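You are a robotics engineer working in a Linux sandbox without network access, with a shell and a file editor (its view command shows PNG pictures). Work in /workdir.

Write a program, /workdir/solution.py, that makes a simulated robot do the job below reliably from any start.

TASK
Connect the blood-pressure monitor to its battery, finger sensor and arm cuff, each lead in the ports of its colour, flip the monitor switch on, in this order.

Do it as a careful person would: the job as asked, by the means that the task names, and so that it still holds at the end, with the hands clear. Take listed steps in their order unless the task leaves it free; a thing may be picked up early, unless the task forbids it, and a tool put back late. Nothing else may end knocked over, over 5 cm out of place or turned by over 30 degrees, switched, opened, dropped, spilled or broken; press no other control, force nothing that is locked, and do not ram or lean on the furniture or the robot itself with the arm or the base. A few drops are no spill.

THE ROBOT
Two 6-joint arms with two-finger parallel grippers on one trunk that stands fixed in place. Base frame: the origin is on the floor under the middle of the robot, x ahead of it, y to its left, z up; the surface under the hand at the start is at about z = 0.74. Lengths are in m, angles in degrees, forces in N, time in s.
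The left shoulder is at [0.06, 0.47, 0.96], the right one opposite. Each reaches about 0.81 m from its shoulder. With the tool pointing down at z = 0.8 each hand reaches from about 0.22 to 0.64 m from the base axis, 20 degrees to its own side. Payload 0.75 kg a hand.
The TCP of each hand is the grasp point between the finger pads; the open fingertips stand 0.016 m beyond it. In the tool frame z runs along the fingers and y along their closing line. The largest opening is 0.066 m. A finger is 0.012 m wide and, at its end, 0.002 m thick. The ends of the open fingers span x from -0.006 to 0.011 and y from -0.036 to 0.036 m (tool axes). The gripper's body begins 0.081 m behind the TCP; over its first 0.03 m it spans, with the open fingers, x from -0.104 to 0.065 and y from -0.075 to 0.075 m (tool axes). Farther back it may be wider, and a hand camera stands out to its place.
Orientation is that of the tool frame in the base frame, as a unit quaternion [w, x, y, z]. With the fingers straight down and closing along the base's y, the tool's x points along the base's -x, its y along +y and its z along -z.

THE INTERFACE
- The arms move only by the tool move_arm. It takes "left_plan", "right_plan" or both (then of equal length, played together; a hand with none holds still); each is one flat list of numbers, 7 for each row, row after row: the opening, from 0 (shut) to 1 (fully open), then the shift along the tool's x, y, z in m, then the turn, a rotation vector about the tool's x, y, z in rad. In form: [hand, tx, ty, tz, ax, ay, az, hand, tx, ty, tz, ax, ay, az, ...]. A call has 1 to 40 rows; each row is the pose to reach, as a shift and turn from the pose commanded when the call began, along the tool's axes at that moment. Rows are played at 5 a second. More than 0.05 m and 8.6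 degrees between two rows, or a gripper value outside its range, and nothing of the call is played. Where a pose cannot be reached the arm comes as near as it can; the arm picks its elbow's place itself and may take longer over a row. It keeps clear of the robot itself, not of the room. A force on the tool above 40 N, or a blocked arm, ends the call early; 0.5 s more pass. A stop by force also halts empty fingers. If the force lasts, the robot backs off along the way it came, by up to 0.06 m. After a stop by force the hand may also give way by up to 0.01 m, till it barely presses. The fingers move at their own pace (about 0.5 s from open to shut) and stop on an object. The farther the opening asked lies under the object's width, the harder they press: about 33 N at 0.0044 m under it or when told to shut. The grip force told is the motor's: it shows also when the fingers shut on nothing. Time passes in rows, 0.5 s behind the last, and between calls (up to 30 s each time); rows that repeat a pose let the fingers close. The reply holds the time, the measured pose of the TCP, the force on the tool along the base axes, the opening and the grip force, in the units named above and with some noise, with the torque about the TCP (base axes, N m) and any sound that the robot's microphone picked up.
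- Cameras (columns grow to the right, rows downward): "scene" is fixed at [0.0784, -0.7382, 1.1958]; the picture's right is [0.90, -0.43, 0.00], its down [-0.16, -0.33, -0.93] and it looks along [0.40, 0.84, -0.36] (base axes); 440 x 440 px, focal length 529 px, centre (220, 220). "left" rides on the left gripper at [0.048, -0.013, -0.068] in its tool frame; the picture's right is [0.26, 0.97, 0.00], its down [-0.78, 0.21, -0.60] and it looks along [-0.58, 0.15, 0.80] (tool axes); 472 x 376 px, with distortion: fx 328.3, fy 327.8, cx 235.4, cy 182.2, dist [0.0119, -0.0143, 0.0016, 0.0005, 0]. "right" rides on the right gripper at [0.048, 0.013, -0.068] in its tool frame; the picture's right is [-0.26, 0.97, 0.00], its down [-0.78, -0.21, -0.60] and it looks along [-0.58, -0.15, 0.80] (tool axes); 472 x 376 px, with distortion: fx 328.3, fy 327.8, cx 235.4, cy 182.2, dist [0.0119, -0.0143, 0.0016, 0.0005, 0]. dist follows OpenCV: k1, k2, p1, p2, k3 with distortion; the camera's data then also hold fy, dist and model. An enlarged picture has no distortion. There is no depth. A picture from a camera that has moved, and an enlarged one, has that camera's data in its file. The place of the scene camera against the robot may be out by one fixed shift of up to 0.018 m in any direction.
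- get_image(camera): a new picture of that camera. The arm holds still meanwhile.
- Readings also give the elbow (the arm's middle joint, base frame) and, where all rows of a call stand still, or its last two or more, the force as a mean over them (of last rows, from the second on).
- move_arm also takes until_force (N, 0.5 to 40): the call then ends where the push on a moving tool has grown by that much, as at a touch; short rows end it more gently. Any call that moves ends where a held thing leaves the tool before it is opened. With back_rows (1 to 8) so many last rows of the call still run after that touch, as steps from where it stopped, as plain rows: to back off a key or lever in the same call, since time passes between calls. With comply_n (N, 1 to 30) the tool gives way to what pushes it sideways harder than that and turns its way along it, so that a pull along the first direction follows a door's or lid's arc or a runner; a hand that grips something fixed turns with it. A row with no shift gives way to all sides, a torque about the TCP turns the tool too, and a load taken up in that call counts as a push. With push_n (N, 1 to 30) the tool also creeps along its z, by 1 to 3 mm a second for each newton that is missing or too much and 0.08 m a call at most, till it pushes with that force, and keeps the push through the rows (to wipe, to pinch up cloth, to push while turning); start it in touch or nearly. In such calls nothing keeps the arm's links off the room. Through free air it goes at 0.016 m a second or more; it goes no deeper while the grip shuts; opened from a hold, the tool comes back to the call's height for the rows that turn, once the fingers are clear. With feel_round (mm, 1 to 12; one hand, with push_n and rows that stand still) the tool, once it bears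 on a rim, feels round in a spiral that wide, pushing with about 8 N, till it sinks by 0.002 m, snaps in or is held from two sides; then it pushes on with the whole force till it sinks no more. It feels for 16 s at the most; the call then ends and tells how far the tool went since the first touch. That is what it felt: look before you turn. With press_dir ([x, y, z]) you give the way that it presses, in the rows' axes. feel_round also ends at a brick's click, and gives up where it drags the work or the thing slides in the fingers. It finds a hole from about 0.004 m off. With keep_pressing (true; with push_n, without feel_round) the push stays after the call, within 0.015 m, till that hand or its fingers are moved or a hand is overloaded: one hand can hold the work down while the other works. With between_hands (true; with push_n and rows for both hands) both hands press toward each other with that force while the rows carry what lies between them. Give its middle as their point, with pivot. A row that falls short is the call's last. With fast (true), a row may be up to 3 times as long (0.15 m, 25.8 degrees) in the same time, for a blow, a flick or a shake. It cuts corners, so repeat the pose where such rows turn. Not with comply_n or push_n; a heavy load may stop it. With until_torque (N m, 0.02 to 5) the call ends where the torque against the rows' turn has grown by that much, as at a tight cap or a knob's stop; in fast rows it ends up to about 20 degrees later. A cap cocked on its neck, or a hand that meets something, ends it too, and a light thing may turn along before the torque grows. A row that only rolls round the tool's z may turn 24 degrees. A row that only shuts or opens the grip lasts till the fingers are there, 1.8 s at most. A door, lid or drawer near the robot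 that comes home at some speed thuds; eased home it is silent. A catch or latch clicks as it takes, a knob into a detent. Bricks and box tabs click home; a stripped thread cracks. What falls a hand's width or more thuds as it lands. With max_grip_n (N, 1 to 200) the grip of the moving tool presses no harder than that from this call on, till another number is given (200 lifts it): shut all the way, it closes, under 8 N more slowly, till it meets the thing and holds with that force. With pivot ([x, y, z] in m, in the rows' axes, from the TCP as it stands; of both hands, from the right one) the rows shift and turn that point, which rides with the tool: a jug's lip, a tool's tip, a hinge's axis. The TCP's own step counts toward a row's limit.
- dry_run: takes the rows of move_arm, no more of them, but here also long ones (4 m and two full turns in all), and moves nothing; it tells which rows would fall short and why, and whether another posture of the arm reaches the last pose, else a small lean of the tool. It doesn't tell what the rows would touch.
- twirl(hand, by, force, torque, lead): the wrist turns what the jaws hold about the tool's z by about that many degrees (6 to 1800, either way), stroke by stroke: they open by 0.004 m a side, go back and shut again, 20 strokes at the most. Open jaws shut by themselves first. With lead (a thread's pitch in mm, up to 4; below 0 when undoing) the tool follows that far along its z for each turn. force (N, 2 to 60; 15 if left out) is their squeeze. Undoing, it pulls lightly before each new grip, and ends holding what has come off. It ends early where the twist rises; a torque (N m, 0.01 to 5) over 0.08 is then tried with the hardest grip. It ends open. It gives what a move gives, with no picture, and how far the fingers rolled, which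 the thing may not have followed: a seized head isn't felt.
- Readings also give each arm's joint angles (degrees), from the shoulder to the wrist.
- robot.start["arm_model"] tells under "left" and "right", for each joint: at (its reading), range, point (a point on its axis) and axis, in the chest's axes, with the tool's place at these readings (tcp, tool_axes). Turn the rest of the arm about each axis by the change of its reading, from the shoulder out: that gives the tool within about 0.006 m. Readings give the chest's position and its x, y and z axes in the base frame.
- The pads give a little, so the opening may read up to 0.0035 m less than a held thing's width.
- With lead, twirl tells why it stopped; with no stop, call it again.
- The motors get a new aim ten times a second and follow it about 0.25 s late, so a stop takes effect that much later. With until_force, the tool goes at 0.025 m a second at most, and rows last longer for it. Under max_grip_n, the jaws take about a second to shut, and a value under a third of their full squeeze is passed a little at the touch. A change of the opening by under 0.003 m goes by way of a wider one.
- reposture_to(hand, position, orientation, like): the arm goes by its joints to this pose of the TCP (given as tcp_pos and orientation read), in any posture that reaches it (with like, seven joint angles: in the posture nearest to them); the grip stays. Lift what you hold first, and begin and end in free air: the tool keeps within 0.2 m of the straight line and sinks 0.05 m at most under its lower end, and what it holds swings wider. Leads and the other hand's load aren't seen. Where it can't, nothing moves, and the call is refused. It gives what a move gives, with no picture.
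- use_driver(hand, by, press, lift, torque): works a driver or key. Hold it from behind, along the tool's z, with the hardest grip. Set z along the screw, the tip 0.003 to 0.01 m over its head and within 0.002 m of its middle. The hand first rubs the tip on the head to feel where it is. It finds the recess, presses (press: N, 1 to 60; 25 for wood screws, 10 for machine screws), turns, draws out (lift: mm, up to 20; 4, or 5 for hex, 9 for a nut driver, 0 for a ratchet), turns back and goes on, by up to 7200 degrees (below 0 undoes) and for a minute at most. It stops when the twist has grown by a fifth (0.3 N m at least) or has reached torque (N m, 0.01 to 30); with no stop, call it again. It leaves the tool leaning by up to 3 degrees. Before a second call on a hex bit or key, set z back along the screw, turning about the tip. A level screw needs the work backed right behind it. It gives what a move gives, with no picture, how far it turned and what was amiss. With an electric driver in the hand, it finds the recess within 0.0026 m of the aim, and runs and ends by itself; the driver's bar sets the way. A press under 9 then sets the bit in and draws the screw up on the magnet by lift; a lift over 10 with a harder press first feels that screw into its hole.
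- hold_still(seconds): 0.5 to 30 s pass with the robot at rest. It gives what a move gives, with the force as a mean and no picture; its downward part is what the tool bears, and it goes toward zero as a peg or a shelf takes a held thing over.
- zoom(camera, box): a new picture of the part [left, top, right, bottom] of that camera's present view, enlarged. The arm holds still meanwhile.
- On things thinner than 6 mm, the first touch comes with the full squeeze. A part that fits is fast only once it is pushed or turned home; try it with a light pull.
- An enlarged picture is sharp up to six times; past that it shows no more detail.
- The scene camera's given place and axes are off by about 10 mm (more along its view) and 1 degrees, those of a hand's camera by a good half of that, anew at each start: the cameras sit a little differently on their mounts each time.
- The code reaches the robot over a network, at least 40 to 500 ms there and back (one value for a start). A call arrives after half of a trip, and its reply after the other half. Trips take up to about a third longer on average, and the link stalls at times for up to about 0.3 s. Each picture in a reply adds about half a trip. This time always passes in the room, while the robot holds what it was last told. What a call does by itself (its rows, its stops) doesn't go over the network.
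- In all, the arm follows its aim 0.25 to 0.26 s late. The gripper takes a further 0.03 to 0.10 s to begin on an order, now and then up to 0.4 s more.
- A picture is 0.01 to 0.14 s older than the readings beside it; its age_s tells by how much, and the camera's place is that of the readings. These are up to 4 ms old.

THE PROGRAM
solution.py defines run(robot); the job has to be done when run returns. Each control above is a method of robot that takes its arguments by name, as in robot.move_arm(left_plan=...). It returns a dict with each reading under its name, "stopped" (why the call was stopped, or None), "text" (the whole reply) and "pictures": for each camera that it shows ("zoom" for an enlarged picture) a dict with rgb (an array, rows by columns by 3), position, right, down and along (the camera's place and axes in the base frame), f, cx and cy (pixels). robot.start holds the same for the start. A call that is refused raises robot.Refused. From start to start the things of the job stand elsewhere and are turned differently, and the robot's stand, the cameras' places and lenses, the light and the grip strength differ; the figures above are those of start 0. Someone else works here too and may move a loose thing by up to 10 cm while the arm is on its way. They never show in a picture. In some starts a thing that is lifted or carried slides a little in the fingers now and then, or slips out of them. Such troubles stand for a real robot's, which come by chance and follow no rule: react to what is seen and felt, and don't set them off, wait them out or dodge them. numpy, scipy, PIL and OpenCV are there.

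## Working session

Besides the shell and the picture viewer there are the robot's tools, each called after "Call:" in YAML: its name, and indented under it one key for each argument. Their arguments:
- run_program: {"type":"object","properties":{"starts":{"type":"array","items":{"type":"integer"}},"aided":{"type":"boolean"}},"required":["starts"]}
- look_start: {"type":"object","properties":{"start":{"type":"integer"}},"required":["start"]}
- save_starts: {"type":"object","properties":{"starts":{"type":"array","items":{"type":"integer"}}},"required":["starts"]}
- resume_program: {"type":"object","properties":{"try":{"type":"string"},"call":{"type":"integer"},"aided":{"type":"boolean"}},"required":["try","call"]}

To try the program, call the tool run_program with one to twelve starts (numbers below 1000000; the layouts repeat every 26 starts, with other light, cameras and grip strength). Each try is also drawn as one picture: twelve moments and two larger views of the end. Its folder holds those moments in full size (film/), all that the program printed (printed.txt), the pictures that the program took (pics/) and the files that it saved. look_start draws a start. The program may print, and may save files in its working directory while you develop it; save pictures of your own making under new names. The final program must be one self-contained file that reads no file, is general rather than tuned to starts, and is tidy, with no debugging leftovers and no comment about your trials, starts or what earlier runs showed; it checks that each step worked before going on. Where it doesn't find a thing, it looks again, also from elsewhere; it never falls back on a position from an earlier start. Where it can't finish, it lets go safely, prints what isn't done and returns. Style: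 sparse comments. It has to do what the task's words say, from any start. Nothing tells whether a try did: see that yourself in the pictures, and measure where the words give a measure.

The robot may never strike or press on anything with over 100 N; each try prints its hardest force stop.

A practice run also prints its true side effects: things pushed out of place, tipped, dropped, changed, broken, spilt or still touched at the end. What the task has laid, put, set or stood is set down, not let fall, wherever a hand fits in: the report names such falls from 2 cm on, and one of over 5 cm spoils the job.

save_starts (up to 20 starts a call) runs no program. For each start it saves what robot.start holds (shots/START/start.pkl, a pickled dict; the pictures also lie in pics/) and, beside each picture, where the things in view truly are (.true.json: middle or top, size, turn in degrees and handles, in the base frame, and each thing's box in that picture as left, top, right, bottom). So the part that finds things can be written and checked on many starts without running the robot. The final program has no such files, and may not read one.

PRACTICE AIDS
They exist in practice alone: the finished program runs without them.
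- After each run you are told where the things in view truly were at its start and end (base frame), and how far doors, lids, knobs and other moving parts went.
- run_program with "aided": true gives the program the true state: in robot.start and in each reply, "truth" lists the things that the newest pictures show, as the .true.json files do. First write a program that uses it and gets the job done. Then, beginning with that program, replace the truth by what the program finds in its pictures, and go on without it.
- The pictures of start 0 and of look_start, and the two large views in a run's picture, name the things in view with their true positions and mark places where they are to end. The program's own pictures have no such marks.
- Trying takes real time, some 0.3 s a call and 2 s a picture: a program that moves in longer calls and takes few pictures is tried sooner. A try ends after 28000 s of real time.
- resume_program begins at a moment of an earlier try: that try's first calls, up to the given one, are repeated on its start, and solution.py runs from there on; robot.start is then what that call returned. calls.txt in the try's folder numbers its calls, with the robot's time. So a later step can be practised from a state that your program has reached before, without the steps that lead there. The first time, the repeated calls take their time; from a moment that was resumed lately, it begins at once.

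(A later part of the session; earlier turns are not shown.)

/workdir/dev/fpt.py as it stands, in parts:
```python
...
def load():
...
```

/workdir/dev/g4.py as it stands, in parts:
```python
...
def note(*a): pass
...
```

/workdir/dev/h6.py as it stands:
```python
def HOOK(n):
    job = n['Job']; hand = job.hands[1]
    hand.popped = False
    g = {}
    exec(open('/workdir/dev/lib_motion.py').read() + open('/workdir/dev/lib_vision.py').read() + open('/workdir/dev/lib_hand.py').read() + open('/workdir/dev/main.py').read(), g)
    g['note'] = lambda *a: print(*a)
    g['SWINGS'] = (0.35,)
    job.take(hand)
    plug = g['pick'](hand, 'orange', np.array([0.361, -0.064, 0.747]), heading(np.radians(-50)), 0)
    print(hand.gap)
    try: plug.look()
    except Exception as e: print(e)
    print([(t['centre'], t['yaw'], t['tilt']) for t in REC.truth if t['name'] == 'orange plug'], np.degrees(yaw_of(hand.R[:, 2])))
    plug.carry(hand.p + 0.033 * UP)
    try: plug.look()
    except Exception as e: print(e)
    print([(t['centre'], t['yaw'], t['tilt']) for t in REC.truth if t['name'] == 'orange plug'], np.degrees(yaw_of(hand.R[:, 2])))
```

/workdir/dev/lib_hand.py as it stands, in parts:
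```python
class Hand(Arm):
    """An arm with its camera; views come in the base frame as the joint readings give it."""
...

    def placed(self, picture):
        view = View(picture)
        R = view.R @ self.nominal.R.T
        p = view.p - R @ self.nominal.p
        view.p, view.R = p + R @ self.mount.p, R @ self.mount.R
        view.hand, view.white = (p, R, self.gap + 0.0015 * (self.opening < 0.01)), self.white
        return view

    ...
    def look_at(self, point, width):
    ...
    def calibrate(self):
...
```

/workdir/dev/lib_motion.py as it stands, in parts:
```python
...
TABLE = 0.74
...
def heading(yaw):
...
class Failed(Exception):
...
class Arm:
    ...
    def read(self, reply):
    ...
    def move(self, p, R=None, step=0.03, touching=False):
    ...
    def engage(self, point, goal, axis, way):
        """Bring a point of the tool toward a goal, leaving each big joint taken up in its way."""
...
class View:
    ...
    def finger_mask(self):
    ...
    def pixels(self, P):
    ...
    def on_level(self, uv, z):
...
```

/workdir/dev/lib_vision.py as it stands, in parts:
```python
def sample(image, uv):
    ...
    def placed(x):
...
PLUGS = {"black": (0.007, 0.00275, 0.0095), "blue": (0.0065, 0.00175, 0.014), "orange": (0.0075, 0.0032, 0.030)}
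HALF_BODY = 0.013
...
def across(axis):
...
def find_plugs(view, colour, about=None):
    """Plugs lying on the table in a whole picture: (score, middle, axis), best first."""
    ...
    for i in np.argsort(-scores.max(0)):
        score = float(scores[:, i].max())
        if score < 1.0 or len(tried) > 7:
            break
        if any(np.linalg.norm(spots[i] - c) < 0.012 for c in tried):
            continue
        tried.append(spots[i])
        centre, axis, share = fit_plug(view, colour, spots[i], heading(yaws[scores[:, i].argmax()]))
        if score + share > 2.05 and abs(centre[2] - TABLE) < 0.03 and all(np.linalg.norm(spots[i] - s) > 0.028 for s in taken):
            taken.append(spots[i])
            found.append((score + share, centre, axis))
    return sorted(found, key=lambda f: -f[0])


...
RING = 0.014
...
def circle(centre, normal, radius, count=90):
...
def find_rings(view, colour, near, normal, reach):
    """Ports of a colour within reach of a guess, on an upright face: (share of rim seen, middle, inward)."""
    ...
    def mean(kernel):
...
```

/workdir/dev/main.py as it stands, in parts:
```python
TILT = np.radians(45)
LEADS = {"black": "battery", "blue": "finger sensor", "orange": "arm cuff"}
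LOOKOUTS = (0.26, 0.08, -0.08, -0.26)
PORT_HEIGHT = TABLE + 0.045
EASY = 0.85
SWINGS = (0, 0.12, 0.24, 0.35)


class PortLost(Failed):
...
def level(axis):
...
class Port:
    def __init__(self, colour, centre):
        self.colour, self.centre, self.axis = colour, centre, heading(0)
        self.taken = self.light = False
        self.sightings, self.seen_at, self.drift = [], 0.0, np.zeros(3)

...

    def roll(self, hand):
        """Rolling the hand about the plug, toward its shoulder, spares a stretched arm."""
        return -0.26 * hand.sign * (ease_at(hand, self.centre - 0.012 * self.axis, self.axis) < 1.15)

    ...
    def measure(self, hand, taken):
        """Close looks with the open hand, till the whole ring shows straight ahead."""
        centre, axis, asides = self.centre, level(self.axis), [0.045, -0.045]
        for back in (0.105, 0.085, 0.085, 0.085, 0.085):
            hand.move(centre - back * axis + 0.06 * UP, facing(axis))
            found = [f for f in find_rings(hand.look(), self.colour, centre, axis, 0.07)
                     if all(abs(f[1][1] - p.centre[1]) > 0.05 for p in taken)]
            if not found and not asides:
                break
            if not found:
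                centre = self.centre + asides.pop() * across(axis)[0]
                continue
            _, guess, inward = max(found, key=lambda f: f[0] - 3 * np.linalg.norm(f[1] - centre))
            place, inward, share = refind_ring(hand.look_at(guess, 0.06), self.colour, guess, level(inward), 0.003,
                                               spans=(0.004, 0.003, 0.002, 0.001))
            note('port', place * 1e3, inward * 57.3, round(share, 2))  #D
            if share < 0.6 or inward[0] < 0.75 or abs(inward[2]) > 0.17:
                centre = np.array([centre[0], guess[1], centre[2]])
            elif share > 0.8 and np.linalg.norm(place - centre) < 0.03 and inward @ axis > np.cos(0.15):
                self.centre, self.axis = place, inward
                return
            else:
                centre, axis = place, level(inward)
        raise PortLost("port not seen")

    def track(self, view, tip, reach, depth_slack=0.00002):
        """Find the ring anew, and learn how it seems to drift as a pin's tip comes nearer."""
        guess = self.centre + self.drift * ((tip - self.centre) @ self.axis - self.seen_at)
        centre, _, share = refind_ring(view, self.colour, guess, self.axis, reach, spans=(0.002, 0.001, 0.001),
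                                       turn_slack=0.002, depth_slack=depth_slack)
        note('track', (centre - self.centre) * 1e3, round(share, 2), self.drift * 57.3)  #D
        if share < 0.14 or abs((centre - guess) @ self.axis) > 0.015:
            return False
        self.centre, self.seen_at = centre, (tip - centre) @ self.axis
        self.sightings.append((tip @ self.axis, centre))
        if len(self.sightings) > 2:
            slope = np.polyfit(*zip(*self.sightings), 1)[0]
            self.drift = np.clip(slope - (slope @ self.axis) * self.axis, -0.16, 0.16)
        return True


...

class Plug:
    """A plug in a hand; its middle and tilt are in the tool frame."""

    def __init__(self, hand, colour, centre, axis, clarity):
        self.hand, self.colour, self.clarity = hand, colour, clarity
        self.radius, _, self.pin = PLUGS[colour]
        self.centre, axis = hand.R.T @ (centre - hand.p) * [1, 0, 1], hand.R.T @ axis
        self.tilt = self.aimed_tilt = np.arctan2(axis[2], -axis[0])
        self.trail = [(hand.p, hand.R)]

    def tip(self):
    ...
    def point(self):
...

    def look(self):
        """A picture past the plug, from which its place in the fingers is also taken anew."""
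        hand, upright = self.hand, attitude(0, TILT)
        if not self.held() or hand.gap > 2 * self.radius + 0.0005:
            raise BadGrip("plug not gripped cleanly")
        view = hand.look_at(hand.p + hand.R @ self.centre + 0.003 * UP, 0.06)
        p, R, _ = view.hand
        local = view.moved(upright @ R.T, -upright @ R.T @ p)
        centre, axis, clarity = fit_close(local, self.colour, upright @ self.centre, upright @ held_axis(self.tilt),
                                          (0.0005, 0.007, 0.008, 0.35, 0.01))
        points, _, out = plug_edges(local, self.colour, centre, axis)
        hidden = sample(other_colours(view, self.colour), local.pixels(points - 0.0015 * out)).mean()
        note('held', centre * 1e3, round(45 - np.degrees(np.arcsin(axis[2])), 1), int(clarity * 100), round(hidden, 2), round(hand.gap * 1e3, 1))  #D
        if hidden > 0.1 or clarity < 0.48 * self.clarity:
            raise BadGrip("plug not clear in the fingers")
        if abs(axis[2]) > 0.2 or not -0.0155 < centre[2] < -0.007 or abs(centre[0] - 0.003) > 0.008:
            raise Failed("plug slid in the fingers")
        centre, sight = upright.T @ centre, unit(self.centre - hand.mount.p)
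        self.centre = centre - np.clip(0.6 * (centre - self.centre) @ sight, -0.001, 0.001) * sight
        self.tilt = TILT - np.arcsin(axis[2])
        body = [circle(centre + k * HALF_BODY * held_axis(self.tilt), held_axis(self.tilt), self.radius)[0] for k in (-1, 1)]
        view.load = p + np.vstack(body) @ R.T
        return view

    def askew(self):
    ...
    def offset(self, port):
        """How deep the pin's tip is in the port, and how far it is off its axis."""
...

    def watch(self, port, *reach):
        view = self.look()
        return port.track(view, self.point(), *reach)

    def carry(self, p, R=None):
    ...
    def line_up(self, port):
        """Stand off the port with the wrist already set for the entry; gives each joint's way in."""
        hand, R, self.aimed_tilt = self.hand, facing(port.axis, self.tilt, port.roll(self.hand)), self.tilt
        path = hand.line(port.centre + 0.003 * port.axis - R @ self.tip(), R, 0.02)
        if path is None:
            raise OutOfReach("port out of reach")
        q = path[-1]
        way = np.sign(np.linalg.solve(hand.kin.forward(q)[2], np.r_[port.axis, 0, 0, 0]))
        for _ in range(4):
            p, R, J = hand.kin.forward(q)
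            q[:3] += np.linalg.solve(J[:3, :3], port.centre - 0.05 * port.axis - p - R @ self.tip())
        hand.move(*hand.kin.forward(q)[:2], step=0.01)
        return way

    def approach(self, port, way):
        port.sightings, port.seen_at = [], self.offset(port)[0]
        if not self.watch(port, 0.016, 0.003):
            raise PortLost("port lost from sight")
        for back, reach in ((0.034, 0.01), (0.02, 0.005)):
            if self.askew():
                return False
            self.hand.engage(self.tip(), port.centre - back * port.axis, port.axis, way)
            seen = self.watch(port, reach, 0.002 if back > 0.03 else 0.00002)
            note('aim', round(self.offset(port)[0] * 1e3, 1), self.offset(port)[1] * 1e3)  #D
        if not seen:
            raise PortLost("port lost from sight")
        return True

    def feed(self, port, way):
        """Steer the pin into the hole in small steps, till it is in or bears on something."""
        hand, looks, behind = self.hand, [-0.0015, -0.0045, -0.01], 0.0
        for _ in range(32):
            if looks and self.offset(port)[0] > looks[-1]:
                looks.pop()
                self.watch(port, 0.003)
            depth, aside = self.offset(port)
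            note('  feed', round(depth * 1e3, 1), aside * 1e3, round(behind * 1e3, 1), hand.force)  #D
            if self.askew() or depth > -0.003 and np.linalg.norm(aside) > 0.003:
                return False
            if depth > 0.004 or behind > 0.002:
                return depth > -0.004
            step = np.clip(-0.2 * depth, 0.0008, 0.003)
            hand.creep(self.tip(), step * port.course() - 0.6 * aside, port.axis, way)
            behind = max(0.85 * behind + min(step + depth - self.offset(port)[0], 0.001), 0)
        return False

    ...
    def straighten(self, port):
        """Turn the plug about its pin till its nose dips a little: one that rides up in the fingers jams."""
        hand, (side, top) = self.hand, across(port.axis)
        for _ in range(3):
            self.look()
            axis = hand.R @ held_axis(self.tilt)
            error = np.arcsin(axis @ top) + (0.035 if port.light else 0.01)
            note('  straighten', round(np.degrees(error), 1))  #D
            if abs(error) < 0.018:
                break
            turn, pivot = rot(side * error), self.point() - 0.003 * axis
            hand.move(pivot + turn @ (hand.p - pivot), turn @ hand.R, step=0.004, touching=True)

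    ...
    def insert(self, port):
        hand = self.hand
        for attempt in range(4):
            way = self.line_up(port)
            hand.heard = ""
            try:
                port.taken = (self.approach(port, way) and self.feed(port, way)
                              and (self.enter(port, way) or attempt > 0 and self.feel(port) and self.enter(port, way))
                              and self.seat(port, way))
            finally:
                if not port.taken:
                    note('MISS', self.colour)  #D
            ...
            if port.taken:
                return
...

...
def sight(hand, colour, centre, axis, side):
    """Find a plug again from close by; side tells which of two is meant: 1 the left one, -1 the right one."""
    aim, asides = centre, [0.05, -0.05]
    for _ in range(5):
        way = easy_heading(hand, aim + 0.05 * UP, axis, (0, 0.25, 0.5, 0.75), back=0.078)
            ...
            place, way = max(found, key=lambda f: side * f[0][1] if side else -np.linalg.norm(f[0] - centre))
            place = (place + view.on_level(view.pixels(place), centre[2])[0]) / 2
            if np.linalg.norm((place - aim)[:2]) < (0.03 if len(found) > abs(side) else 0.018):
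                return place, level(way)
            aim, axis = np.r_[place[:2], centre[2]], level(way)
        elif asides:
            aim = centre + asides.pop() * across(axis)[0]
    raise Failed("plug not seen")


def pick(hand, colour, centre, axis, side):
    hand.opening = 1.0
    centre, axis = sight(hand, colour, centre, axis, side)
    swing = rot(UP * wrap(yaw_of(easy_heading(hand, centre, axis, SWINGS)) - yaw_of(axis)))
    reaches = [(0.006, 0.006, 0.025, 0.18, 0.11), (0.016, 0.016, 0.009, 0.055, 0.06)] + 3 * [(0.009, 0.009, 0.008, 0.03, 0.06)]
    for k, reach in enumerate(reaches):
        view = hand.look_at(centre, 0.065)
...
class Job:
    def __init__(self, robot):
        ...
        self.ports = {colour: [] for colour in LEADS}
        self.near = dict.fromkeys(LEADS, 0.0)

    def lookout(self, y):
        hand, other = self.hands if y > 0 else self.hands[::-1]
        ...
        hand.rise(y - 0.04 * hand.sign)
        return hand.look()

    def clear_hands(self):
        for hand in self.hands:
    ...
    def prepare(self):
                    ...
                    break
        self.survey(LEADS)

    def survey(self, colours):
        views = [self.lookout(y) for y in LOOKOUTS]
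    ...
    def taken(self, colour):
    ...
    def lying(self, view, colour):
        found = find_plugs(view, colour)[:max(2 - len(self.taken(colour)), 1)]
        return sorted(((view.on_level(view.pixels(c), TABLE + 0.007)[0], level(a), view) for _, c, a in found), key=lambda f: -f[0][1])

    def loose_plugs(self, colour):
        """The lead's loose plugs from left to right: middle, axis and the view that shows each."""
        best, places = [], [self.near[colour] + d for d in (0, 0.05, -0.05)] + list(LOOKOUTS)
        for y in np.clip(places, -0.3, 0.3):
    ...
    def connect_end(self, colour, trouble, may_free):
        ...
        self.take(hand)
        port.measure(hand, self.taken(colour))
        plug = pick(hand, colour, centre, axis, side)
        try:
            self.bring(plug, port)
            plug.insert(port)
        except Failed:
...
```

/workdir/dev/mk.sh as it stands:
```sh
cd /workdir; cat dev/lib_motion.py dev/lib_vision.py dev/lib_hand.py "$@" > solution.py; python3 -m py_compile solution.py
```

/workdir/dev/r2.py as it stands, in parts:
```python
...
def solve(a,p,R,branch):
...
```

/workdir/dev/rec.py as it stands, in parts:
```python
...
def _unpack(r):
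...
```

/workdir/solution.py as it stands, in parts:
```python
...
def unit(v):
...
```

```bash
cd /workdir/dev; cat > rs.py <<'EOF'
from off import *
import re,os
GRIPPED=np.array([0.0045,0,0.0115])
def held_axis(t): return np.array([-np.cos(t),0,np.sin(t)])
def shows(mount,colour,back):
    view,axis,(radius,_,pin)=copy.copy(mount),held_axis(np.pi/4),PLUGS[colour]
    view.hand=(np.zeros(3),np.eye(3),2*radius); view.load=np.vstack([circle(GRIPPED+k*HALF_BODY*axis,axis,radius)[0] for k in(-1,1)])
    rim=circle(GRIPPED+(HALF_BODY+pin+back)*axis,axis,RING)[0]
    return 1-sample(view.finger_mask(),view.pixels(rim)).mean()
for f in sorted(glob.glob('/workdir/runs/03[01]_*')):
    run=os.path.basename(f); old=pickle.load(open(f+'/rec.pkl','rb'))
    class R: pass
    rb=R(); rb.start=_unpack(old['start']); H={s:Hand(rb,s) for s in('left','right')}; done=set()
    for n,kw,r in old['log'][:14]:
        if isinstance(r,str): continue
        r=_unpack(r)
        if n=='move_arm':
            for h in H.values(): h.read(r)
        elif n=='get_image' and kw['camera'] not in done:
            h=H[kw['camera']]; done.add(h.side); h.look=lambda h=h,pic=list(r['pictures'].values())[0]:h.placed(pic); h.calibrate()
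    T={}; col=None; k=0
    for l in open(f+'/notes.txt'):
        w=l.split()
        if w[1]=='==': col=w[2]; k=0
        if w[1]=='track':
            side=old['log'][int(w[0])-1][1]['camera']; T.setdefault((side,col),[]).append(float(re.search(r'\] ([\d.]+) \[',l).group(1)))
    for (side,col),t in T.items():
        print(run,side,col,(H[side].mount.p*1e3).round(0),np.array([shows(H[side].mount,col,b) for b in(0.05,0.034,0.02,0.003)]),t[:6])
EOF
python3 rs.py
```

```text
Traceback (most recent call last):
  File "/workdir/dev/rs.py", line 13, in <module>
    rb=R(); rb.start=_unpack(old['start']); H={s:Hand(rb,s) for s in('left','right')}; done=set()
                     ^^^^^^^
NameError: name '_unpack' is not defined
```

```bash
cd /workdir/dev; sed -i 's/^import re,os/import re,os\nfrom off import _unpack/' rs.py; python3 rs.py
```

```text
030_start0 left black [ 46. -12. -72.] [0.36 0.35 0.34 0.23] [0.5, 0.43, 0.37, 0.27, 0.24, 0.23]
030_start0 right blue [ 43.   8. -60.] [0.39 0.38 0.32 0.23] [0.67, 0.46, 0.31, 0.27, 0.26, 0.23]
030_start10 left black [ 54. -14. -81.] [0.33 0.33 0.33 0.22] [0.44, 0.4, 0.38, 0.24, 0.23, 0.23]
030_start10 right blue [ 45.  17. -70.] [0.26 0.25 0.26 0.21] [0.33, 0.34, 0.31, 0.24, 0.22, 0.2]
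030_start10 left orange [ 54. -14. -81.] [0.36 0.34 0.32 0.33] [0.7, 0.4, 0.37, 0.39, 0.36, 0.37]
030_start10 right orange [ 45.  17. -70.] [0.29 0.29 0.28 0.28] [0.34, 0.36, 0.32, 0.32, 0.3, 0.3]
030_start12 left black [ 50. -14. -66.] [0.29 0.29 0.31 0.22] [0.43, 0.38, 0.36, 0.27, 0.26, 0.23]
030_start12 right blue [ 51.   7. -74.] [0.42 0.37 0.27 0.21] [0.59, 0.44, 0.29, 0.24, 0.23, 0.22]
030_start12 left orange [ 50. -14. -66.] [0.3  0.29 0.28 0.29] [0.47, 0.33, 0.38, 0.36, 0.32, 0.33]
030_start12 right orange [ 51.   7. -74.] [0.46 0.42 0.41 0.31] [0.59, 0.74, 0.44, 0.42, 0.39, 0.33]
030_start2 left black [ 42. -10. -63.] [0.38 0.37 0.35 0.24] [0.64, 0.48, 0.38, 0.27, 0.24, 0.23]
030_start2 right blue [ 49.  10. -71.] [0.37 0.36 0.3  0.22] [0.4, 0.46, 0.29, 0.27, 0.26, 0.23]
030_start2 left orange [ 42. -10. -63.] [0.41 0.39 0.37 0.37] [1.0, 0.52, 0.43, 0.41, 0.41, 0.43]
030_start2 right orange [ 49.  10. -71.] [0.39 0.37 0.36 0.36] [0.37, 0.94, 0.6, 0.46, 0.42, 0.43]
030_start4 left black [ 46. -14. -74.] [0.35 0.33 0.34 0.23] [0.58, 0.38, 0.43, 0.27, 0.24, 0.23]
030_start4 right blue [ 57.  14. -70.] [0.27 0.28 0.28 0.21] [0.39, 0.34, 0.31, 0.27, 0.24, 0.23]
030_start4 left orange [ 46. -14. -74.] [0.37 0.35 0.33 0.33] [0.6, 0.47, 0.32, 0.36, 0.37, 0.38]
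030_start4 right orange [ 57.  14. -70.] [0.27 0.27 0.27 0.29] [0.39, 0.32, 0.31, 0.31, 0.33, 0.31]
030_start6 left black [ 45. -12. -63.] [0.33 0.33 0.34 0.23] [0.43, 0.41, 0.38, 0.26, 0.26, 0.23]
030_start6 right blue [ 51.   3. -70.] [0.44 0.3  0.26 0.21] [0.47, 0.36, 0.28, 0.24, 0.23, 0.21]
030_start6 left orange [ 45. -12. -63.] [0.36 0.34 0.33 0.33] [0.51, 0.36, 0.37, 0.34, 0.38, 0.37]
030_start6 right orange [ 51.   3. -70.] [0.5  0.46 0.41 0.3 ] [0.52, 0.58, 0.4, 0.36, 0.32, 0.32]
031_start0 left black [ 46. -12. -72.] [0.36 0.35 0.34 0.23] [0.46, 0.44, 0.3, 0.27, 0.24, 0.23]
031_start0 right blue [ 43.   8. -60.] [0.39 0.38 0.32 0.23] [0.53, 0.44, 0.38, 0.26, 0.23, 0.23]
031_start0 left orange [ 46. -12. -72.] [0.4  0.37 0.36 0.35] [0.58, 0.39, 0.39, 0.38, 0.39, 0.37]
031_start0 right orange [ 43.   8. -60.] [0.42 0.39 0.38 0.38] [0.52, 0.47, 0.42, 0.4, 0.39, 0.37]
031_start13 left black [ 55. -16. -69.] [0.25 0.26 0.28 0.22] [0.39, 0.36, 0.31, 0.26, 0.23, 0.23]
031_start13 right blue [ 39.  22. -63.] [0.   0.   0.   0.11] [0.0, 0.0, 0.0, 0.0, 0.0, 0.0]
031_start15 left black [ 39. -13. -68.] [0.38 0.35 0.36 0.24] [0.68, 0.48, 0.38, 0.3, 0.27, 0.26]
031_start15 right blue [ 50.  18. -77.] [0.26 0.25 0.26 0.2 ] [0.42, 0.3, 0.3, 0.21, 0.21, 0.2]
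031_start15 left orange [ 39. -13. -68.] [0.45 0.39 0.37 0.35] [0.57, 0.63, 0.39, 0.4, 0.38, 0.42]
031_start15 right orange [ 50.  18. -77.] [0.29 0.28 0.28 0.28] [0.47, 0.39, 0.33, 0.31, 0.32, 0.31]
031_start16 left black [ 47. -13. -66.] [0.31 0.31 0.33 0.23] [0.42, 0.41, 0.33, 0.29, 0.26, 0.24]
031_start16 right blue [ 52.  13. -68.] [0.31 0.3  0.32 0.22] [0.37, 0.4, 0.34, 0.24, 0.24, 0.23]
031_start16 left orange [ 47. -13. -66.] [0.34 0.32 0.32 0.32] [0.69, 0.42, 0.34, 0.34, 0.36, 0.36]
031_start16 right orange [ 52.  13. -68.] [0.32 0.31 0.31 0.31] [0.56, 0.4, 0.37, 0.3, 0.36, 0.33]
031_start18 left black [ 50. -11. -65.] [0.33 0.32 0.3  0.22] [0.5, 0.37, 0.36, 0.27, 0.24, 0.26]
031_start18 right blue [ 42.  15. -67.] [0.34 0.32 0.32 0.24] [0.42, 0.47, 0.4, 0.33, 0.26, 0.24]
031_start18 left orange [ 50. -11. -65.] [0.34 0.33 0.32 0.33] [0.47, 0.37, 0.39, 0.39, 0.37, 0.38]
031_start18 right orange [ 42.  15. -67.] [0.37 0.35 0.33 0.32] [0.36, 0.46, 0.38, 0.33, 0.36, 0.32]
031_start19 left black [ 42. -17. -61.] [0.2  0.21 0.23 0.2 ] [0.32, 0.24, 0.24, 0.23, 0.21, 0.2]
031_start19 right blue [ 52.  10. -70.] [0.35 0.35 0.29 0.22] [0.49, 0.44, 0.29, 0.24, 0.24, 0.22]
031_start19 left orange [ 42. -17. -61.] [0.21 0.22 0.22 0.23] [0.33, 0.24, 0.27, 0.26, 0.26, 0.27]
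```

```bash
cd /workdir/dev; cp main.py main_v6.py; python3 - <<'EOF'
def sub(s,a,b,n=1):
    assert s.count(a)==n,(s.count(a),a); return s.replace(a,b)
s=open('lib_vision.py').read()
s=sub(s,'''        if score + share > 2.05 and abs(centre[2] - TABLE) < 0.03 and all(np.linalg.norm(spots[i] - s) > 0.028 for s in taken):
            taken.append(spots[i])
            found.append((score + share, centre, axis))
''','''        if score + share > 2.05 and abs(centre[2] - TABLE) < 0.03 and all(
                np.linalg.norm(spots[i] - s) > 0.028 and np.linalg.norm(centre - f[1]) > 0.016 for s, f in zip(taken, found)):
            taken.append(spots[i])
            found.append((score + share, centre, axis))
''')
open('lib_vision.py','w').write(s)

s=open('lib_hand.py').read()
s=sub(s,'''    def placed(self, picture):
        view = View(picture)
        R = view.R @ self.nominal.R.T
        p = view.p - R @ self.nominal.p
''','''    def placed(self, picture, shift=0.0):
        view = View(picture)
        R = view.R @ self.nominal.R.T
        p = view.p - R @ self.nominal.p + shift
''')
s=sub(s,'''    def look(self):
        return self.placed(self.robot.get_image(camera=self.side)["pictures"][self.side])
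''','''    def look(self, shift=0.0):
        return self.placed(self.robot.get_image(camera=self.side)["pictures"][self.side], shift)
''')
open('lib_hand.py','w').write(s)

s=open('main.py').read()
s=sub(s,'''SWINGS = (0, 0.12, 0.24, 0.35)
''','''SWINGS = (0, 0.12, 0.24, 0.35)
GRIPPED = np.array([0.0045, 0.0, 0.0115])
''')
s=sub(s,'''        self.taken = self.light = False
''','''        self.taken = self.light = self.hidden = False
''')
s=sub(s,'''    def roll(self, hand):
        """Rolling''','''    def before(self, back):
        """Where the joints read a pin's tip that stands this far before the hole."""
        return self.centre - back * self.axis - (back + self.seen_at) * self.drift

    def roll(self, hand):
        """Rolling''')
s=sub(s,'''    def track(self, view, tip, reach, depth_slack=0.00002):
        """Find the ring anew, and learn how it seems to drift as a pin's tip comes nearer."""
''','''    def rehearse(self, hand):
        """Go the way in with the open hand, for where the fingers will hide the ring once they hold the plug."""
        ghost = Plug(hand, self.colour, hand.p + hand.R @ GRIPPED, hand.R @ held_axis(TILT), 0)
        hand.opening = 0.75
        way = ghost.line_up(self)
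        self.sightings, self.seen_at = [], ghost.offset(self)[0]
        try:
            for back in (0, 0.034, 0.018, 0.005):
                if back:
                    hand.engage(ghost.tip(), self.before(back), self.axis, way)
                if not self.track(hand.look_at(self.centre, 0.06), ghost.point(), 0.012, 0.003):
                    raise PortLost("port lost from sight")
        finally:
            hand.move(self.before(0.06) - hand.R @ ghost.tip(), step=0.015, touching=True)

    def track(self, view, tip, reach, depth_slack):
        """Find the ring anew, and learn how it seems to drift as a pin's tip comes nearer."""
''')
s=sub(s,'''class Plug:
    """A plug in a hand''','''def plug_rims(colour, centre, axis):
    return np.vstack([circle(centre + k * HALF_BODY * axis, axis, PLUGS[colour][0])[0] for k in (-1, 1)])


def ring_shows(hand, colour):
    """The share of a port's rim that the camera sees past the fingers and a plug held in them."""
    view, axis, (radius, _, pin) = copy.copy(hand.mount), held_axis(TILT), PLUGS[colour]
    view.hand, view.load = (np.zeros(3), np.eye(3), 2 * radius), plug_rims(colour, GRIPPED, axis)
    rim = circle(GRIPPED + (HALF_BODY + pin + 0.034) * axis, axis, RING)[0]
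    return 1 - sample(view.finger_mask(), view.pixels(rim)).mean()


class Plug:
    """A plug in a hand''')
s=sub(s,'''        body = [circle(centre + k * HALF_BODY * held_axis(self.tilt), held_axis(self.tilt), self.radius)[0] for k in (-1, 1)]
        view.load = p + np.vstack(body) @ R.T
''','''        view.load = p + plug_rims(self.colour, centre, held_axis(self.tilt)) @ R.T
''')
s=sub(s,'''    def watch(self, port, *reach):
        view = self.look()
        return port.track(view, self.point(), *reach)
''','''    def watch(self, port, reach=0.003, depth_slack=0.00002):
        view = self.look()
        if port.hidden:
            port.track(view, self.point(), 0.002, 0.00002)
        return port.hidden or port.track(view, self.point(), reach, depth_slack)
''')
s=sub(s,'''np.linalg.solve(J[:3, :3], port.centre - 0.05 * port.axis - p - R @ self.tip())''','''np.linalg.solve(J[:3, :3], port.before(0.05) - p - R @ self.tip())''')
s=sub(s,'''        port.sightings, port.seen_at = [], self.offset(port)[0]
        if not self.watch(port, 0.016, 0.003):
            raise PortLost("port lost from sight")
        for back, reach in ((0.034, 0.01), (0.02, 0.005)):
            if self.askew():
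                return False
            self.hand.engage(self.tip(), port.centre - back * port.axis, port.axis, way)
            seen = self.watch(port, reach, 0.002 if back > 0.03 else 0.00002)
            note('aim', round(self.offset(port)[0] * 1e3, 1), self.offset(port)[1] * 1e3)  #D
        if not seen:
''','''        if not port.hidden:
            port.sightings, port.seen_at = [], self.offset(port)[0]
        if not self.watch(port, 0.016, 0.003):
            raise PortLost("port lost from sight")
        for back, *reach in ((0.034, 0.01, 0.002), (0.02, 0.005)):
            if self.askew():
                return False
            self.hand.engage(self.tip(), port.before(back), port.axis, way)
            seen = self.watch(port, *reach)
            note('aim', round(self.offset(port)[0] * 1e3, 1), self.offset(port)[1] * 1e3)  #D
        if not seen:
''')
s=sub(s,"self.watch(port, 0.003)\n","self.watch(port)\n")
s=sub(s,'''        for attempt in range(4):
            way = self.line_up(port)''','''        for attempt in range(2 if port.hidden else 4):
            way = self.line_up(port)''')
s=sub(s,'''    aim, asides = centre, [0.05, -0.05]
    for _ in range(5):''','''    aim, asides, seen = centre, [-0.05, 0.05][::side or -1], None
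    for _ in range(5):''')
s=sub(s,'''            place = (place + view.on_level(view.pixels(place), centre[2])[0]) / 2
            if np.linalg.norm((place - aim)[:2]) < (0.03 if len(found) > abs(side) else 0.018):
                return place, level(way)
            aim, axis = np.r_[place[:2], centre[2]], level(way)
        elif asides:
            aim = centre + asides.pop() * across(axis)[0]
    raise Failed("plug not seen")
''','''            place = (place + view.on_level(view.pixels(place), centre[2])[0]) / 2
        # A lone plug that lies well over to the wrong side may be the lead's other end.
        if found and not (aim is centre and len(found) == 1 and side * (centre - place)[1] > 0.03):
            seen = place, level(way)
            if np.linalg.norm((place - aim)[:2]) < (0.03 if len(found) > abs(side) else 0.018):
                break
            aim, axis = np.r_[place[:2], centre[2]], level(way)
        elif seen or not asides:
            break
        else:
            aim = centre + asides.pop() * across(axis)[0]
    if not seen:
        raise Failed("plug not seen")
    return seen
''')
s=sub(s,'''        self.near = dict.fromkeys(LEADS, 0.0)
''','''        self.near = dict.fromkeys(LEADS, 0.0)
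        self.mismatch = np.zeros(3)
''')
s=sub(s,'''        return hand.look()

    def clear_hands''','''        return hand.look(-hand.sign * self.mismatch / 2)

    def clear_hands''')
s=sub(s,'''                    break
        self.survey(LEADS)
''','''                    break
        self.align()
        self.survey(LEADS)

    def align(self):
        """The two hands read the same place differently; the monitor's blue port, which both see, tells by how much."""
        places = []
        for hand in self.hands:
            view = self.lookout(0.03 * hand.sign)
            rings = [c for _, c, _ in find_rings(view, "blue", np.array([0.52, 0.0, PORT_HEIGHT]), heading(0), 0.1)]
            places += sorted(view.on_level(view.pixels(rings), PORT_HEIGHT), key=lambda c: -c[1])[:1] if rings else []
        if len(places) == 2 and np.linalg.norm(places[0] - places[1]) < 0.08:
            self.mismatch = places[0] - places[1]
        note('mismatch', np.array(places) * 1e3)  #D
''')
s=sub(s,'''        found = find_plugs(view, colour)[:max(2 - len(self.taken(colour)), 1)]
''','''        found = [f for f in find_plugs(view, colour) if f[2][0] > -0.5][:max(2 - len(self.taken(colour)), 1)]
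''')
s=sub(s,"for d in (0, 0.05, -0.05)] + list(LOOKOUTS)","for d in (0, 0.05, -0.05, 0.09, -0.09)] + list(LOOKOUTS)")
s=sub(s,'''            for _ in range(3):
                view, wanted = self.lookout((at[side][1] + aims[side][1]) / 2), self.hands[side < 0]
''','''            for aside in (0, 0.02, 0.06, -0.04):
                view, wanted = self.lookout((at[side][1] + aims[side][1]) / 2 + aside), self.hands[side < 0]
''')
s=sub(s,'''        port.measure(hand, self.taken(colour))
''','''        port.measure(hand, self.taken(colour))
        port.hidden = isinstance(trouble, PortLost) or ring_shows(hand, colour) < 0.22
        if port.hidden:
            port.rehearse(hand)
''')
open('main.py','w').write(s)
EOF
time OMP_NUM_THREADS=1 python3 fpt.py "about is not None"
```

```text
199
030_start12 51 black [(2.35, [427, 111, 746], 3), (2.22, [395, 157, 756], 19), (2.1, [391, 155, 756], 13)] -> [(2.35, [427, 111, 746], 3), (2.22, [395, 157, 756], 19)]
030_start2 346 blue [(2.48, [372, -93, 749], 23), (2.06, [623, -59, 718], 38)] -> [(2.48, [372, -93, 749], 23), (2.22, [600, -74, 716], 51), (2.16, [639, -51, 719], 34)]
030_start2 348 blue [(2.48, [379, -89, 750], 22), (2.09, [646, -92, 718], 44)] -> [(2.48, [379, -89, 750], 22), (2.23, [667, -78, 721], 38), (2.19, [645, -100, 713], 50)]
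031_start13 24 black [(2.39, [475, 192, 749], 3)] -> [(2.39, [473, 192, 749], 3), (2.21, [480, 251, 743], 7)]
031_start13 26 black [(2.47, [489, 191, 742], 7)] -> [(2.47, [489, 191, 742], 7), (2.09, [454, 238, 754], 16)]
031_start13 90 black [] -> [(2.12, [455, 252, 742], -16)]
031_start13 105 black [] -> [(2.1, [460, 251, 742], -17)]
031_start13 124 black [] -> [(2.08, [459, 251, 742], -17)]
031_start19 27 black [(2.18, [414, 165, 753], -15)] -> [(2.18, [414, 165, 753], -15), (2.1, [393, 165, 761], -12)]
031_start19 87 black [(2.2, [437, 219, 754], -15)] -> [(2.2, [437, 219, 754], -15), (2.13, [418, 221, 760], -15)]
real	0m25.833s
user	0m42.917s
sys	0m3.196s
```

```bash
cd /workdir/dev; python3 - <<'EOF'
def sub(s,a,b,n=1):
    assert s.count(a)==n,(s.count(a),a); return s.replace(a,b)
s=open('lib_vision.py').read()
s=sub(s,'''        if score + share > 2.05 and abs(centre[2] - TABLE) < 0.03 and all(
                np.linalg.norm(spots[i] - s) > 0.028 and np.linalg.norm(centre - f[1]) > 0.016 for s, f in zip(taken, found)):
            taken.append(spots[i])
''','''        new = all(np.linalg.norm(spots[i] - spot) > 0.028 and np.linalg.norm(np.cross(centre - f[1], unit(centre - view.p))) > 0.011
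                  for spot, f in zip(taken, found))
        if new and score + share > 2.05 and abs(centre[2] - TABLE) < 0.03:
            taken.append(spots[i])
''')
open('lib_vision.py','w').write(s)
s=open('main.py').read()
s=sub(s,"self.centre, self.axis = place, inward\n","self.centre, self.axis, self.seen_at = place, inward, -0.05\n")
s=sub(s,'''        way = ghost.line_up(self)
        self.sightings, self.seen_at = [], ghost.offset(self)[0]
''','''        way, self.sightings = ghost.line_up(self), []
''')
s=sub(s,"port.sightings, port.seen_at = [], self.offset(port)[0]","port.sightings = []")
open('main.py','w').write(s)
EOF
time OMP_NUM_THREADS=1 python3 fpt.py "about is not None"; sh mk.sh dev/main.py dev/rec.py 2>&1; cd /workdir; sh dev/mk.sh dev/main.py dev/rec.py; wc -l solution.py
```

```text
199
030_start12 51 black [(2.35, [427, 111, 746], 3), (2.22, [395, 157, 756], 19), (2.1, [391, 155, 756], 13)] -> [(2.35, [427, 111, 746], 3), (2.22, [395, 157, 756], 19)]
030_start2 346 blue [(2.48, [372, -93, 749], 23), (2.06, [623, -59, 718], 38)] -> [(2.48, [372, -93, 749], 23), (2.22, [600, -74, 716], 51), (2.16, [639, -51, 719], 34)]
030_start2 348 blue [(2.48, [379, -89, 750], 22), (2.09, [646, -92, 718], 44)] -> [(2.48, [379, -89, 750], 22), (2.23, [667, -78, 721], 38), (2.19, [645, -100, 713], 50)]
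031_start13 24 black [(2.39, [475, 192, 749], 3)] -> [(2.39, [473, 192, 749], 3), (2.21, [480, 251, 743], 7)]
031_start13 26 black [(2.47, [489, 191, 742], 7)] -> [(2.47, [489, 191, 742], 7), (2.09, [454, 238, 754], 16)]
031_start13 90 black [] -> [(2.12, [455, 252, 742], -16)]
031_start13 105 black [] -> [(2.1, [460, 251, 742], -17)]
031_start13 124 black [] -> [(2.08, [459, 251, 742], -17)]
1633 solution.py
real	0m26.536s
user	0m44.302s
sys	0m3.192s
```

Call:
run_program:
  starts: [13,19,21,22]
  aided: true

```text
start 13: the program ran to its end; ended at 627 s after 493 calls; force stops 0; side effects: none; picture: runs/032_start13/film.png
truly, at the start (base frame, m): orange lead middle [0.335, 0.116, 0.745]; orange plug middle [0.462, 0.048, 0.747], turned -125.0 degrees; orange plug middle [0.428, 0.013, 0.747], turned -128.0 degrees; black lead middle [0.352, 0.202, 0.743]; black plug middle [0.474, 0.254, 0.747], turned -81.0 degrees; black plug middle [0.484, 0.195, 0.747], turned -82.0 degrees; blue lead middle [0.33, -0.277, 0.743]; blue plug middle [0.428, -0.186, 0.746], turned -60.0 degrees; blue plug middle [0.458, -0.237, 0.746], turned -60.0 degrees; monitor switch middle [0.57, -0.014, 0.915], turned to -10.0 degrees (shut -10.0, open 10.0); arm cuff middle [0.58, -0.272, 0.854], turned -99.0 degrees; blood-pressure monitor middle [0.6, 0.07, 0.843], turned -90.0 degrees; finger sensor middle [0.597, -0.114, 0.798], turned -95.0 degrees; battery pack middle [0.583, 0.293, 0.808], turned -86.0 degrees; float dome middle [0.425, 0.46, 0.757], turned 90.0 degrees
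truly, at the end (base frame, m): orange lead middle [0.403, -0.086, 0.76]; orange plug middle [0.531, 0.07, 0.785], turned -90.0 degrees; orange plug middle [0.512, -0.261, 0.785], turned -99.0 degrees; black lead middle [0.384, 0.213, 0.759]; black plug middle [0.503, 0.287, 0.785], turned -85.0 degrees; black plug middle [0.521, 0.145, 0.785], turned -90.0 degrees; blue lead middle [0.391, -0.056, 0.762]; blue plug middle [0.523, -0.005, 0.785], turned -90.0 degrees; blue plug middle [0.52, -0.107, 0.785], turned -95.0 degrees; monitor switch middle [0.57, -0.016, 0.915], turned to 10.0 degrees (shut -10.0, open 10.0); arm cuff middle [0.58, -0.272, 0.854], turned -99.0 degrees; float dome middle [0.425, 0.46, 0.757], turned 90.0 degrees; battery pack middle [0.583, 0.293, 0.808], turned -86.0 degrees; control knob middle [0.335, 0.515, 0.749], turned 90.0 degrees; finger sensor middle [0.597, -0.114, 0.798], turned -95.0 degrees; blood-pressure monitor middle [0.6, 0.07, 0.843], turned -90.0 degrees
truly, parts that move: monitor switch turns from -10 (shut) to 10 (open) degrees: -10 at the start, -10 to 10 on the way, 10 at the end
492 taken ALL

start 19: the program ran to its end; ended at 563 s after 505 calls; force stops 0; side effects: none; picture: runs/032_start19/film.png
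truly, at the start (base frame, m): orange lead middle [0.281, 0.083, 0.743]; orange plug middle [0.422, 0.064, 0.747], turned -110.0 degrees; orange plug middle [0.402, 0.008, 0.747], turned -110.0 degrees; black lead middle [0.297, 0.225, 0.743]; black plug middle [0.428, 0.21, 0.747], turned -109.0 degrees; black plug middle [0.408, 0.154, 0.747], turned -109.0 degrees; blue lead middle [0.271, -0.245, 0.743]; blue plug middle [0.372, -0.155, 0.746], turned -61.0 degrees; blue plug middle [0.401, -0.208, 0.746], turned -61.0 degrees; monitor switch middle [0.552, -0.01, 0.915], turned to -10.0 degrees (shut -10.0, open 10.0); arm cuff middle [0.566, -0.282, 0.854], turned -98.0 degrees; blood-pressure monitor middle [0.578, 0.076, 0.843], turned -88.0 degrees; finger sensor middle [0.572, -0.114, 0.798], turned -81.0 degrees; battery pack middle [0.581, 0.296, 0.808], turned -85.0 degrees; float dome middle [0.425, 0.46, 0.757], turned 90.0 degrees
truly, at the end (base frame, m): orange lead middle [0.389, -0.094, 0.761]; orange plug middle [0.509, 0.073, 0.785], turned -88.0 degrees; orange plug middle [0.498, -0.273, 0.785], turned -98.0 degrees; black lead middle [0.371, 0.208, 0.759]; black plug middle [0.502, 0.289, 0.785], turned -84.0 degrees; black plug middle [0.496, 0.148, 0.785], turned -88.0 degrees; blue lead middle [0.372, -0.076, 0.759]; blue plug middle [0.504, -0.002, 0.785], turned -88.0 degrees; blue plug middle [0.496, -0.126, 0.785], turned -81.0 degrees; monitor switch middle [0.552, -0.011, 0.915], turned to 10.0 degrees (shut -10.0, open 10.0); arm cuff middle [0.566, -0.282, 0.854], turned -98.0 degrees; battery pack middle [0.581, 0.296, 0.808], turned -85.0 degrees; control knob middle [0.335, 0.515, 0.749], turned 90.0 degrees; finger sensor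 middle [0.573, -0.114, 0.798], turned -81.0 degrees; blood-pressure monitor middle [0.578, 0.076, 0.843], turned -88.0 degrees; filter cover middle [0.52, 0.48, 0.752], turned 90.0 degrees
truly, parts that move: monitor switch turns from -10 (shut) to 10 (open) degrees: -10 at the start, -10 to 10 on the way, 10 at the end
504 taken ALL

start 21: the program ran to its end; ended at 632 s after 509 calls; force stops 0; side effects: none; picture: runs/032_start21/film.png
truly, at the start (base frame, m): orange lead middle [0.29, 0.112, 0.745]; orange plug middle [0.414, 0.099, 0.748], turned -113.0 degrees; orange plug middle [0.427, 0.029, 0.747], turned -110.0 degrees; black lead middle [0.301, 0.193, 0.743]; black plug middle [0.432, 0.21, 0.747], turned -96.0 degrees; black plug middle [0.426, 0.15, 0.747], turned -96.0 degrees; blue lead middle [0.266, -0.21, 0.743]; blue plug middle [0.361, -0.114, 0.746], turned -58.0 degrees; blue plug middle [0.393, -0.165, 0.746], turned -58.0 degrees; monitor switch middle [0.562, -0.013, 0.915], turned to -10.0 degrees (shut -10.0, open 10.0); blood-pressure monitor middle [0.588, 0.072, 0.843], turned -87.0 degrees; finger sensor middle [0.57, -0.116, 0.798], turned -92.0 degrees; arm cuff middle [0.583, -0.289, 0.854], turned -89.0 degrees; battery pack middle [0.6, 0.28, 0.808], turned -90.0 degrees
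truly, at the end (base frame, m): orange lead middle [0.406, -0.111, 0.764]; orange plug middle [0.519, 0.069, 0.785], turned -87.0 degrees; orange plug middle [0.514, -0.29, 0.785], turned -88.0 degrees; black lead middle [0.385, 0.207, 0.759]; black plug middle [0.521, 0.28, 0.785], turned -89.0 degrees; black plug middle [0.505, 0.143, 0.785], turned -87.0 degrees; blue lead middle [0.374, -0.061, 0.76]; blue plug middle [0.515, -0.006, 0.785], turned -87.0 degrees; blue plug middle [0.492, -0.113, 0.785], turned -92.0 degrees; monitor switch middle [0.562, -0.014, 0.915], turned to 10.0 degrees (shut -10.0, open 10.0); arm cuff middle [0.583, -0.289, 0.854], turned -89.0 degrees; finger sensor middle [0.57, -0.116, 0.798], turned -92.0 degrees; battery pack middle [0.6, 0.28, 0.808], turned -90.0 degrees; blood-pressure monitor middle [0.588, 0.072, 0.843], turned -87.0 degrees
truly, parts that move: monitor switch turns from -10 (shut) to 10 (open) degrees: -10 at the start, -10 to 10 on the way, 10 at the end
508 taken ALL

start 22: the program ran to its end; ended at 620 s after 510 calls; force stops 0; side effects: none; picture: runs/032_start22/film.png
truly, at the start (base frame, m): orange lead middle [0.266, -0.023, 0.744]; orange plug middle [0.391, 0.023, 0.747], turned -87.0 degrees; orange plug middle [0.414, -0.038, 0.747], turned -82.0 degrees; black lead middle [0.269, 0.114, 0.745]; black plug middle [0.383, 0.18, 0.747], turned -72.0 degrees; black plug middle [0.401, 0.121, 0.747], turned -73.0 degrees; blue lead middle [0.294, -0.235, 0.743]; blue plug middle [0.411, -0.169, 0.746], turned -74.0 degrees; blue plug middle [0.428, -0.227, 0.746], turned -74.0 degrees; monitor switch middle [0.57, -0.014, 0.915], turned to -10.0 degrees (shut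 -10.0, open 10.0); finger sensor middle [0.528, -0.108, 0.798], turned -91.0 degrees; arm cuff middle [0.597, -0.281, 0.854], turned -90.0 degrees; blood-pressure monitor middle [0.6, 0.07, 0.843], turned -90.0 degrees; battery pack middle [0.574, 0.264, 0.808], turned -87.0 degrees; float dome middle [0.425, 0.46, 0.757], turned 90.0 degrees
truly, at the end (base frame, m): orange lead middle [0.421, -0.09, 0.774]; orange plug middle [0.531, 0.07, 0.785], turned -90.0 degrees; orange plug middle [0.528, -0.281, 0.785], turned -91.0 degrees; black lead middle [0.405, 0.139, 0.764]; black plug middle [0.494, 0.26, 0.785], turned -87.0 degrees; black plug middle [0.52, 0.144, 0.784], turned -88.0 degrees; blue lead middle [0.359, -0.057, 0.76]; blue plug middle [0.45, -0.127, 0.785], turned -81.0 degrees; monitor switch middle [0.57, -0.016, 0.915], turned to 10.0 degrees (shut -10.0, open 10.0); finger sensor middle [0.526, -0.114, 0.798], turned -80.0 degrees; float dome middle [0.425, 0.46, 0.757], turned 90.0 degrees; battery pack middle [0.574, 0.264, 0.808], turned -87.0 degrees; arm cuff middle [0.597, -0.281, 0.854], turned -90.0 degrees; control knob middle [0.335, 0.515, 0.749], turned 90.0 degrees; blood-pressure monitor middle [0.6, 0.07, 0.843], turned -90.0 degrees; water float middle [0.425, 0.53, 0.752], turned -90.0 degrees
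truly, parts that move: monitor switch turns from -10 (shut) to 10 (open) degrees: -10 at the start, -10 to 10 on the way, 10 at the end
 75 MISS black
509 taken ALL
```

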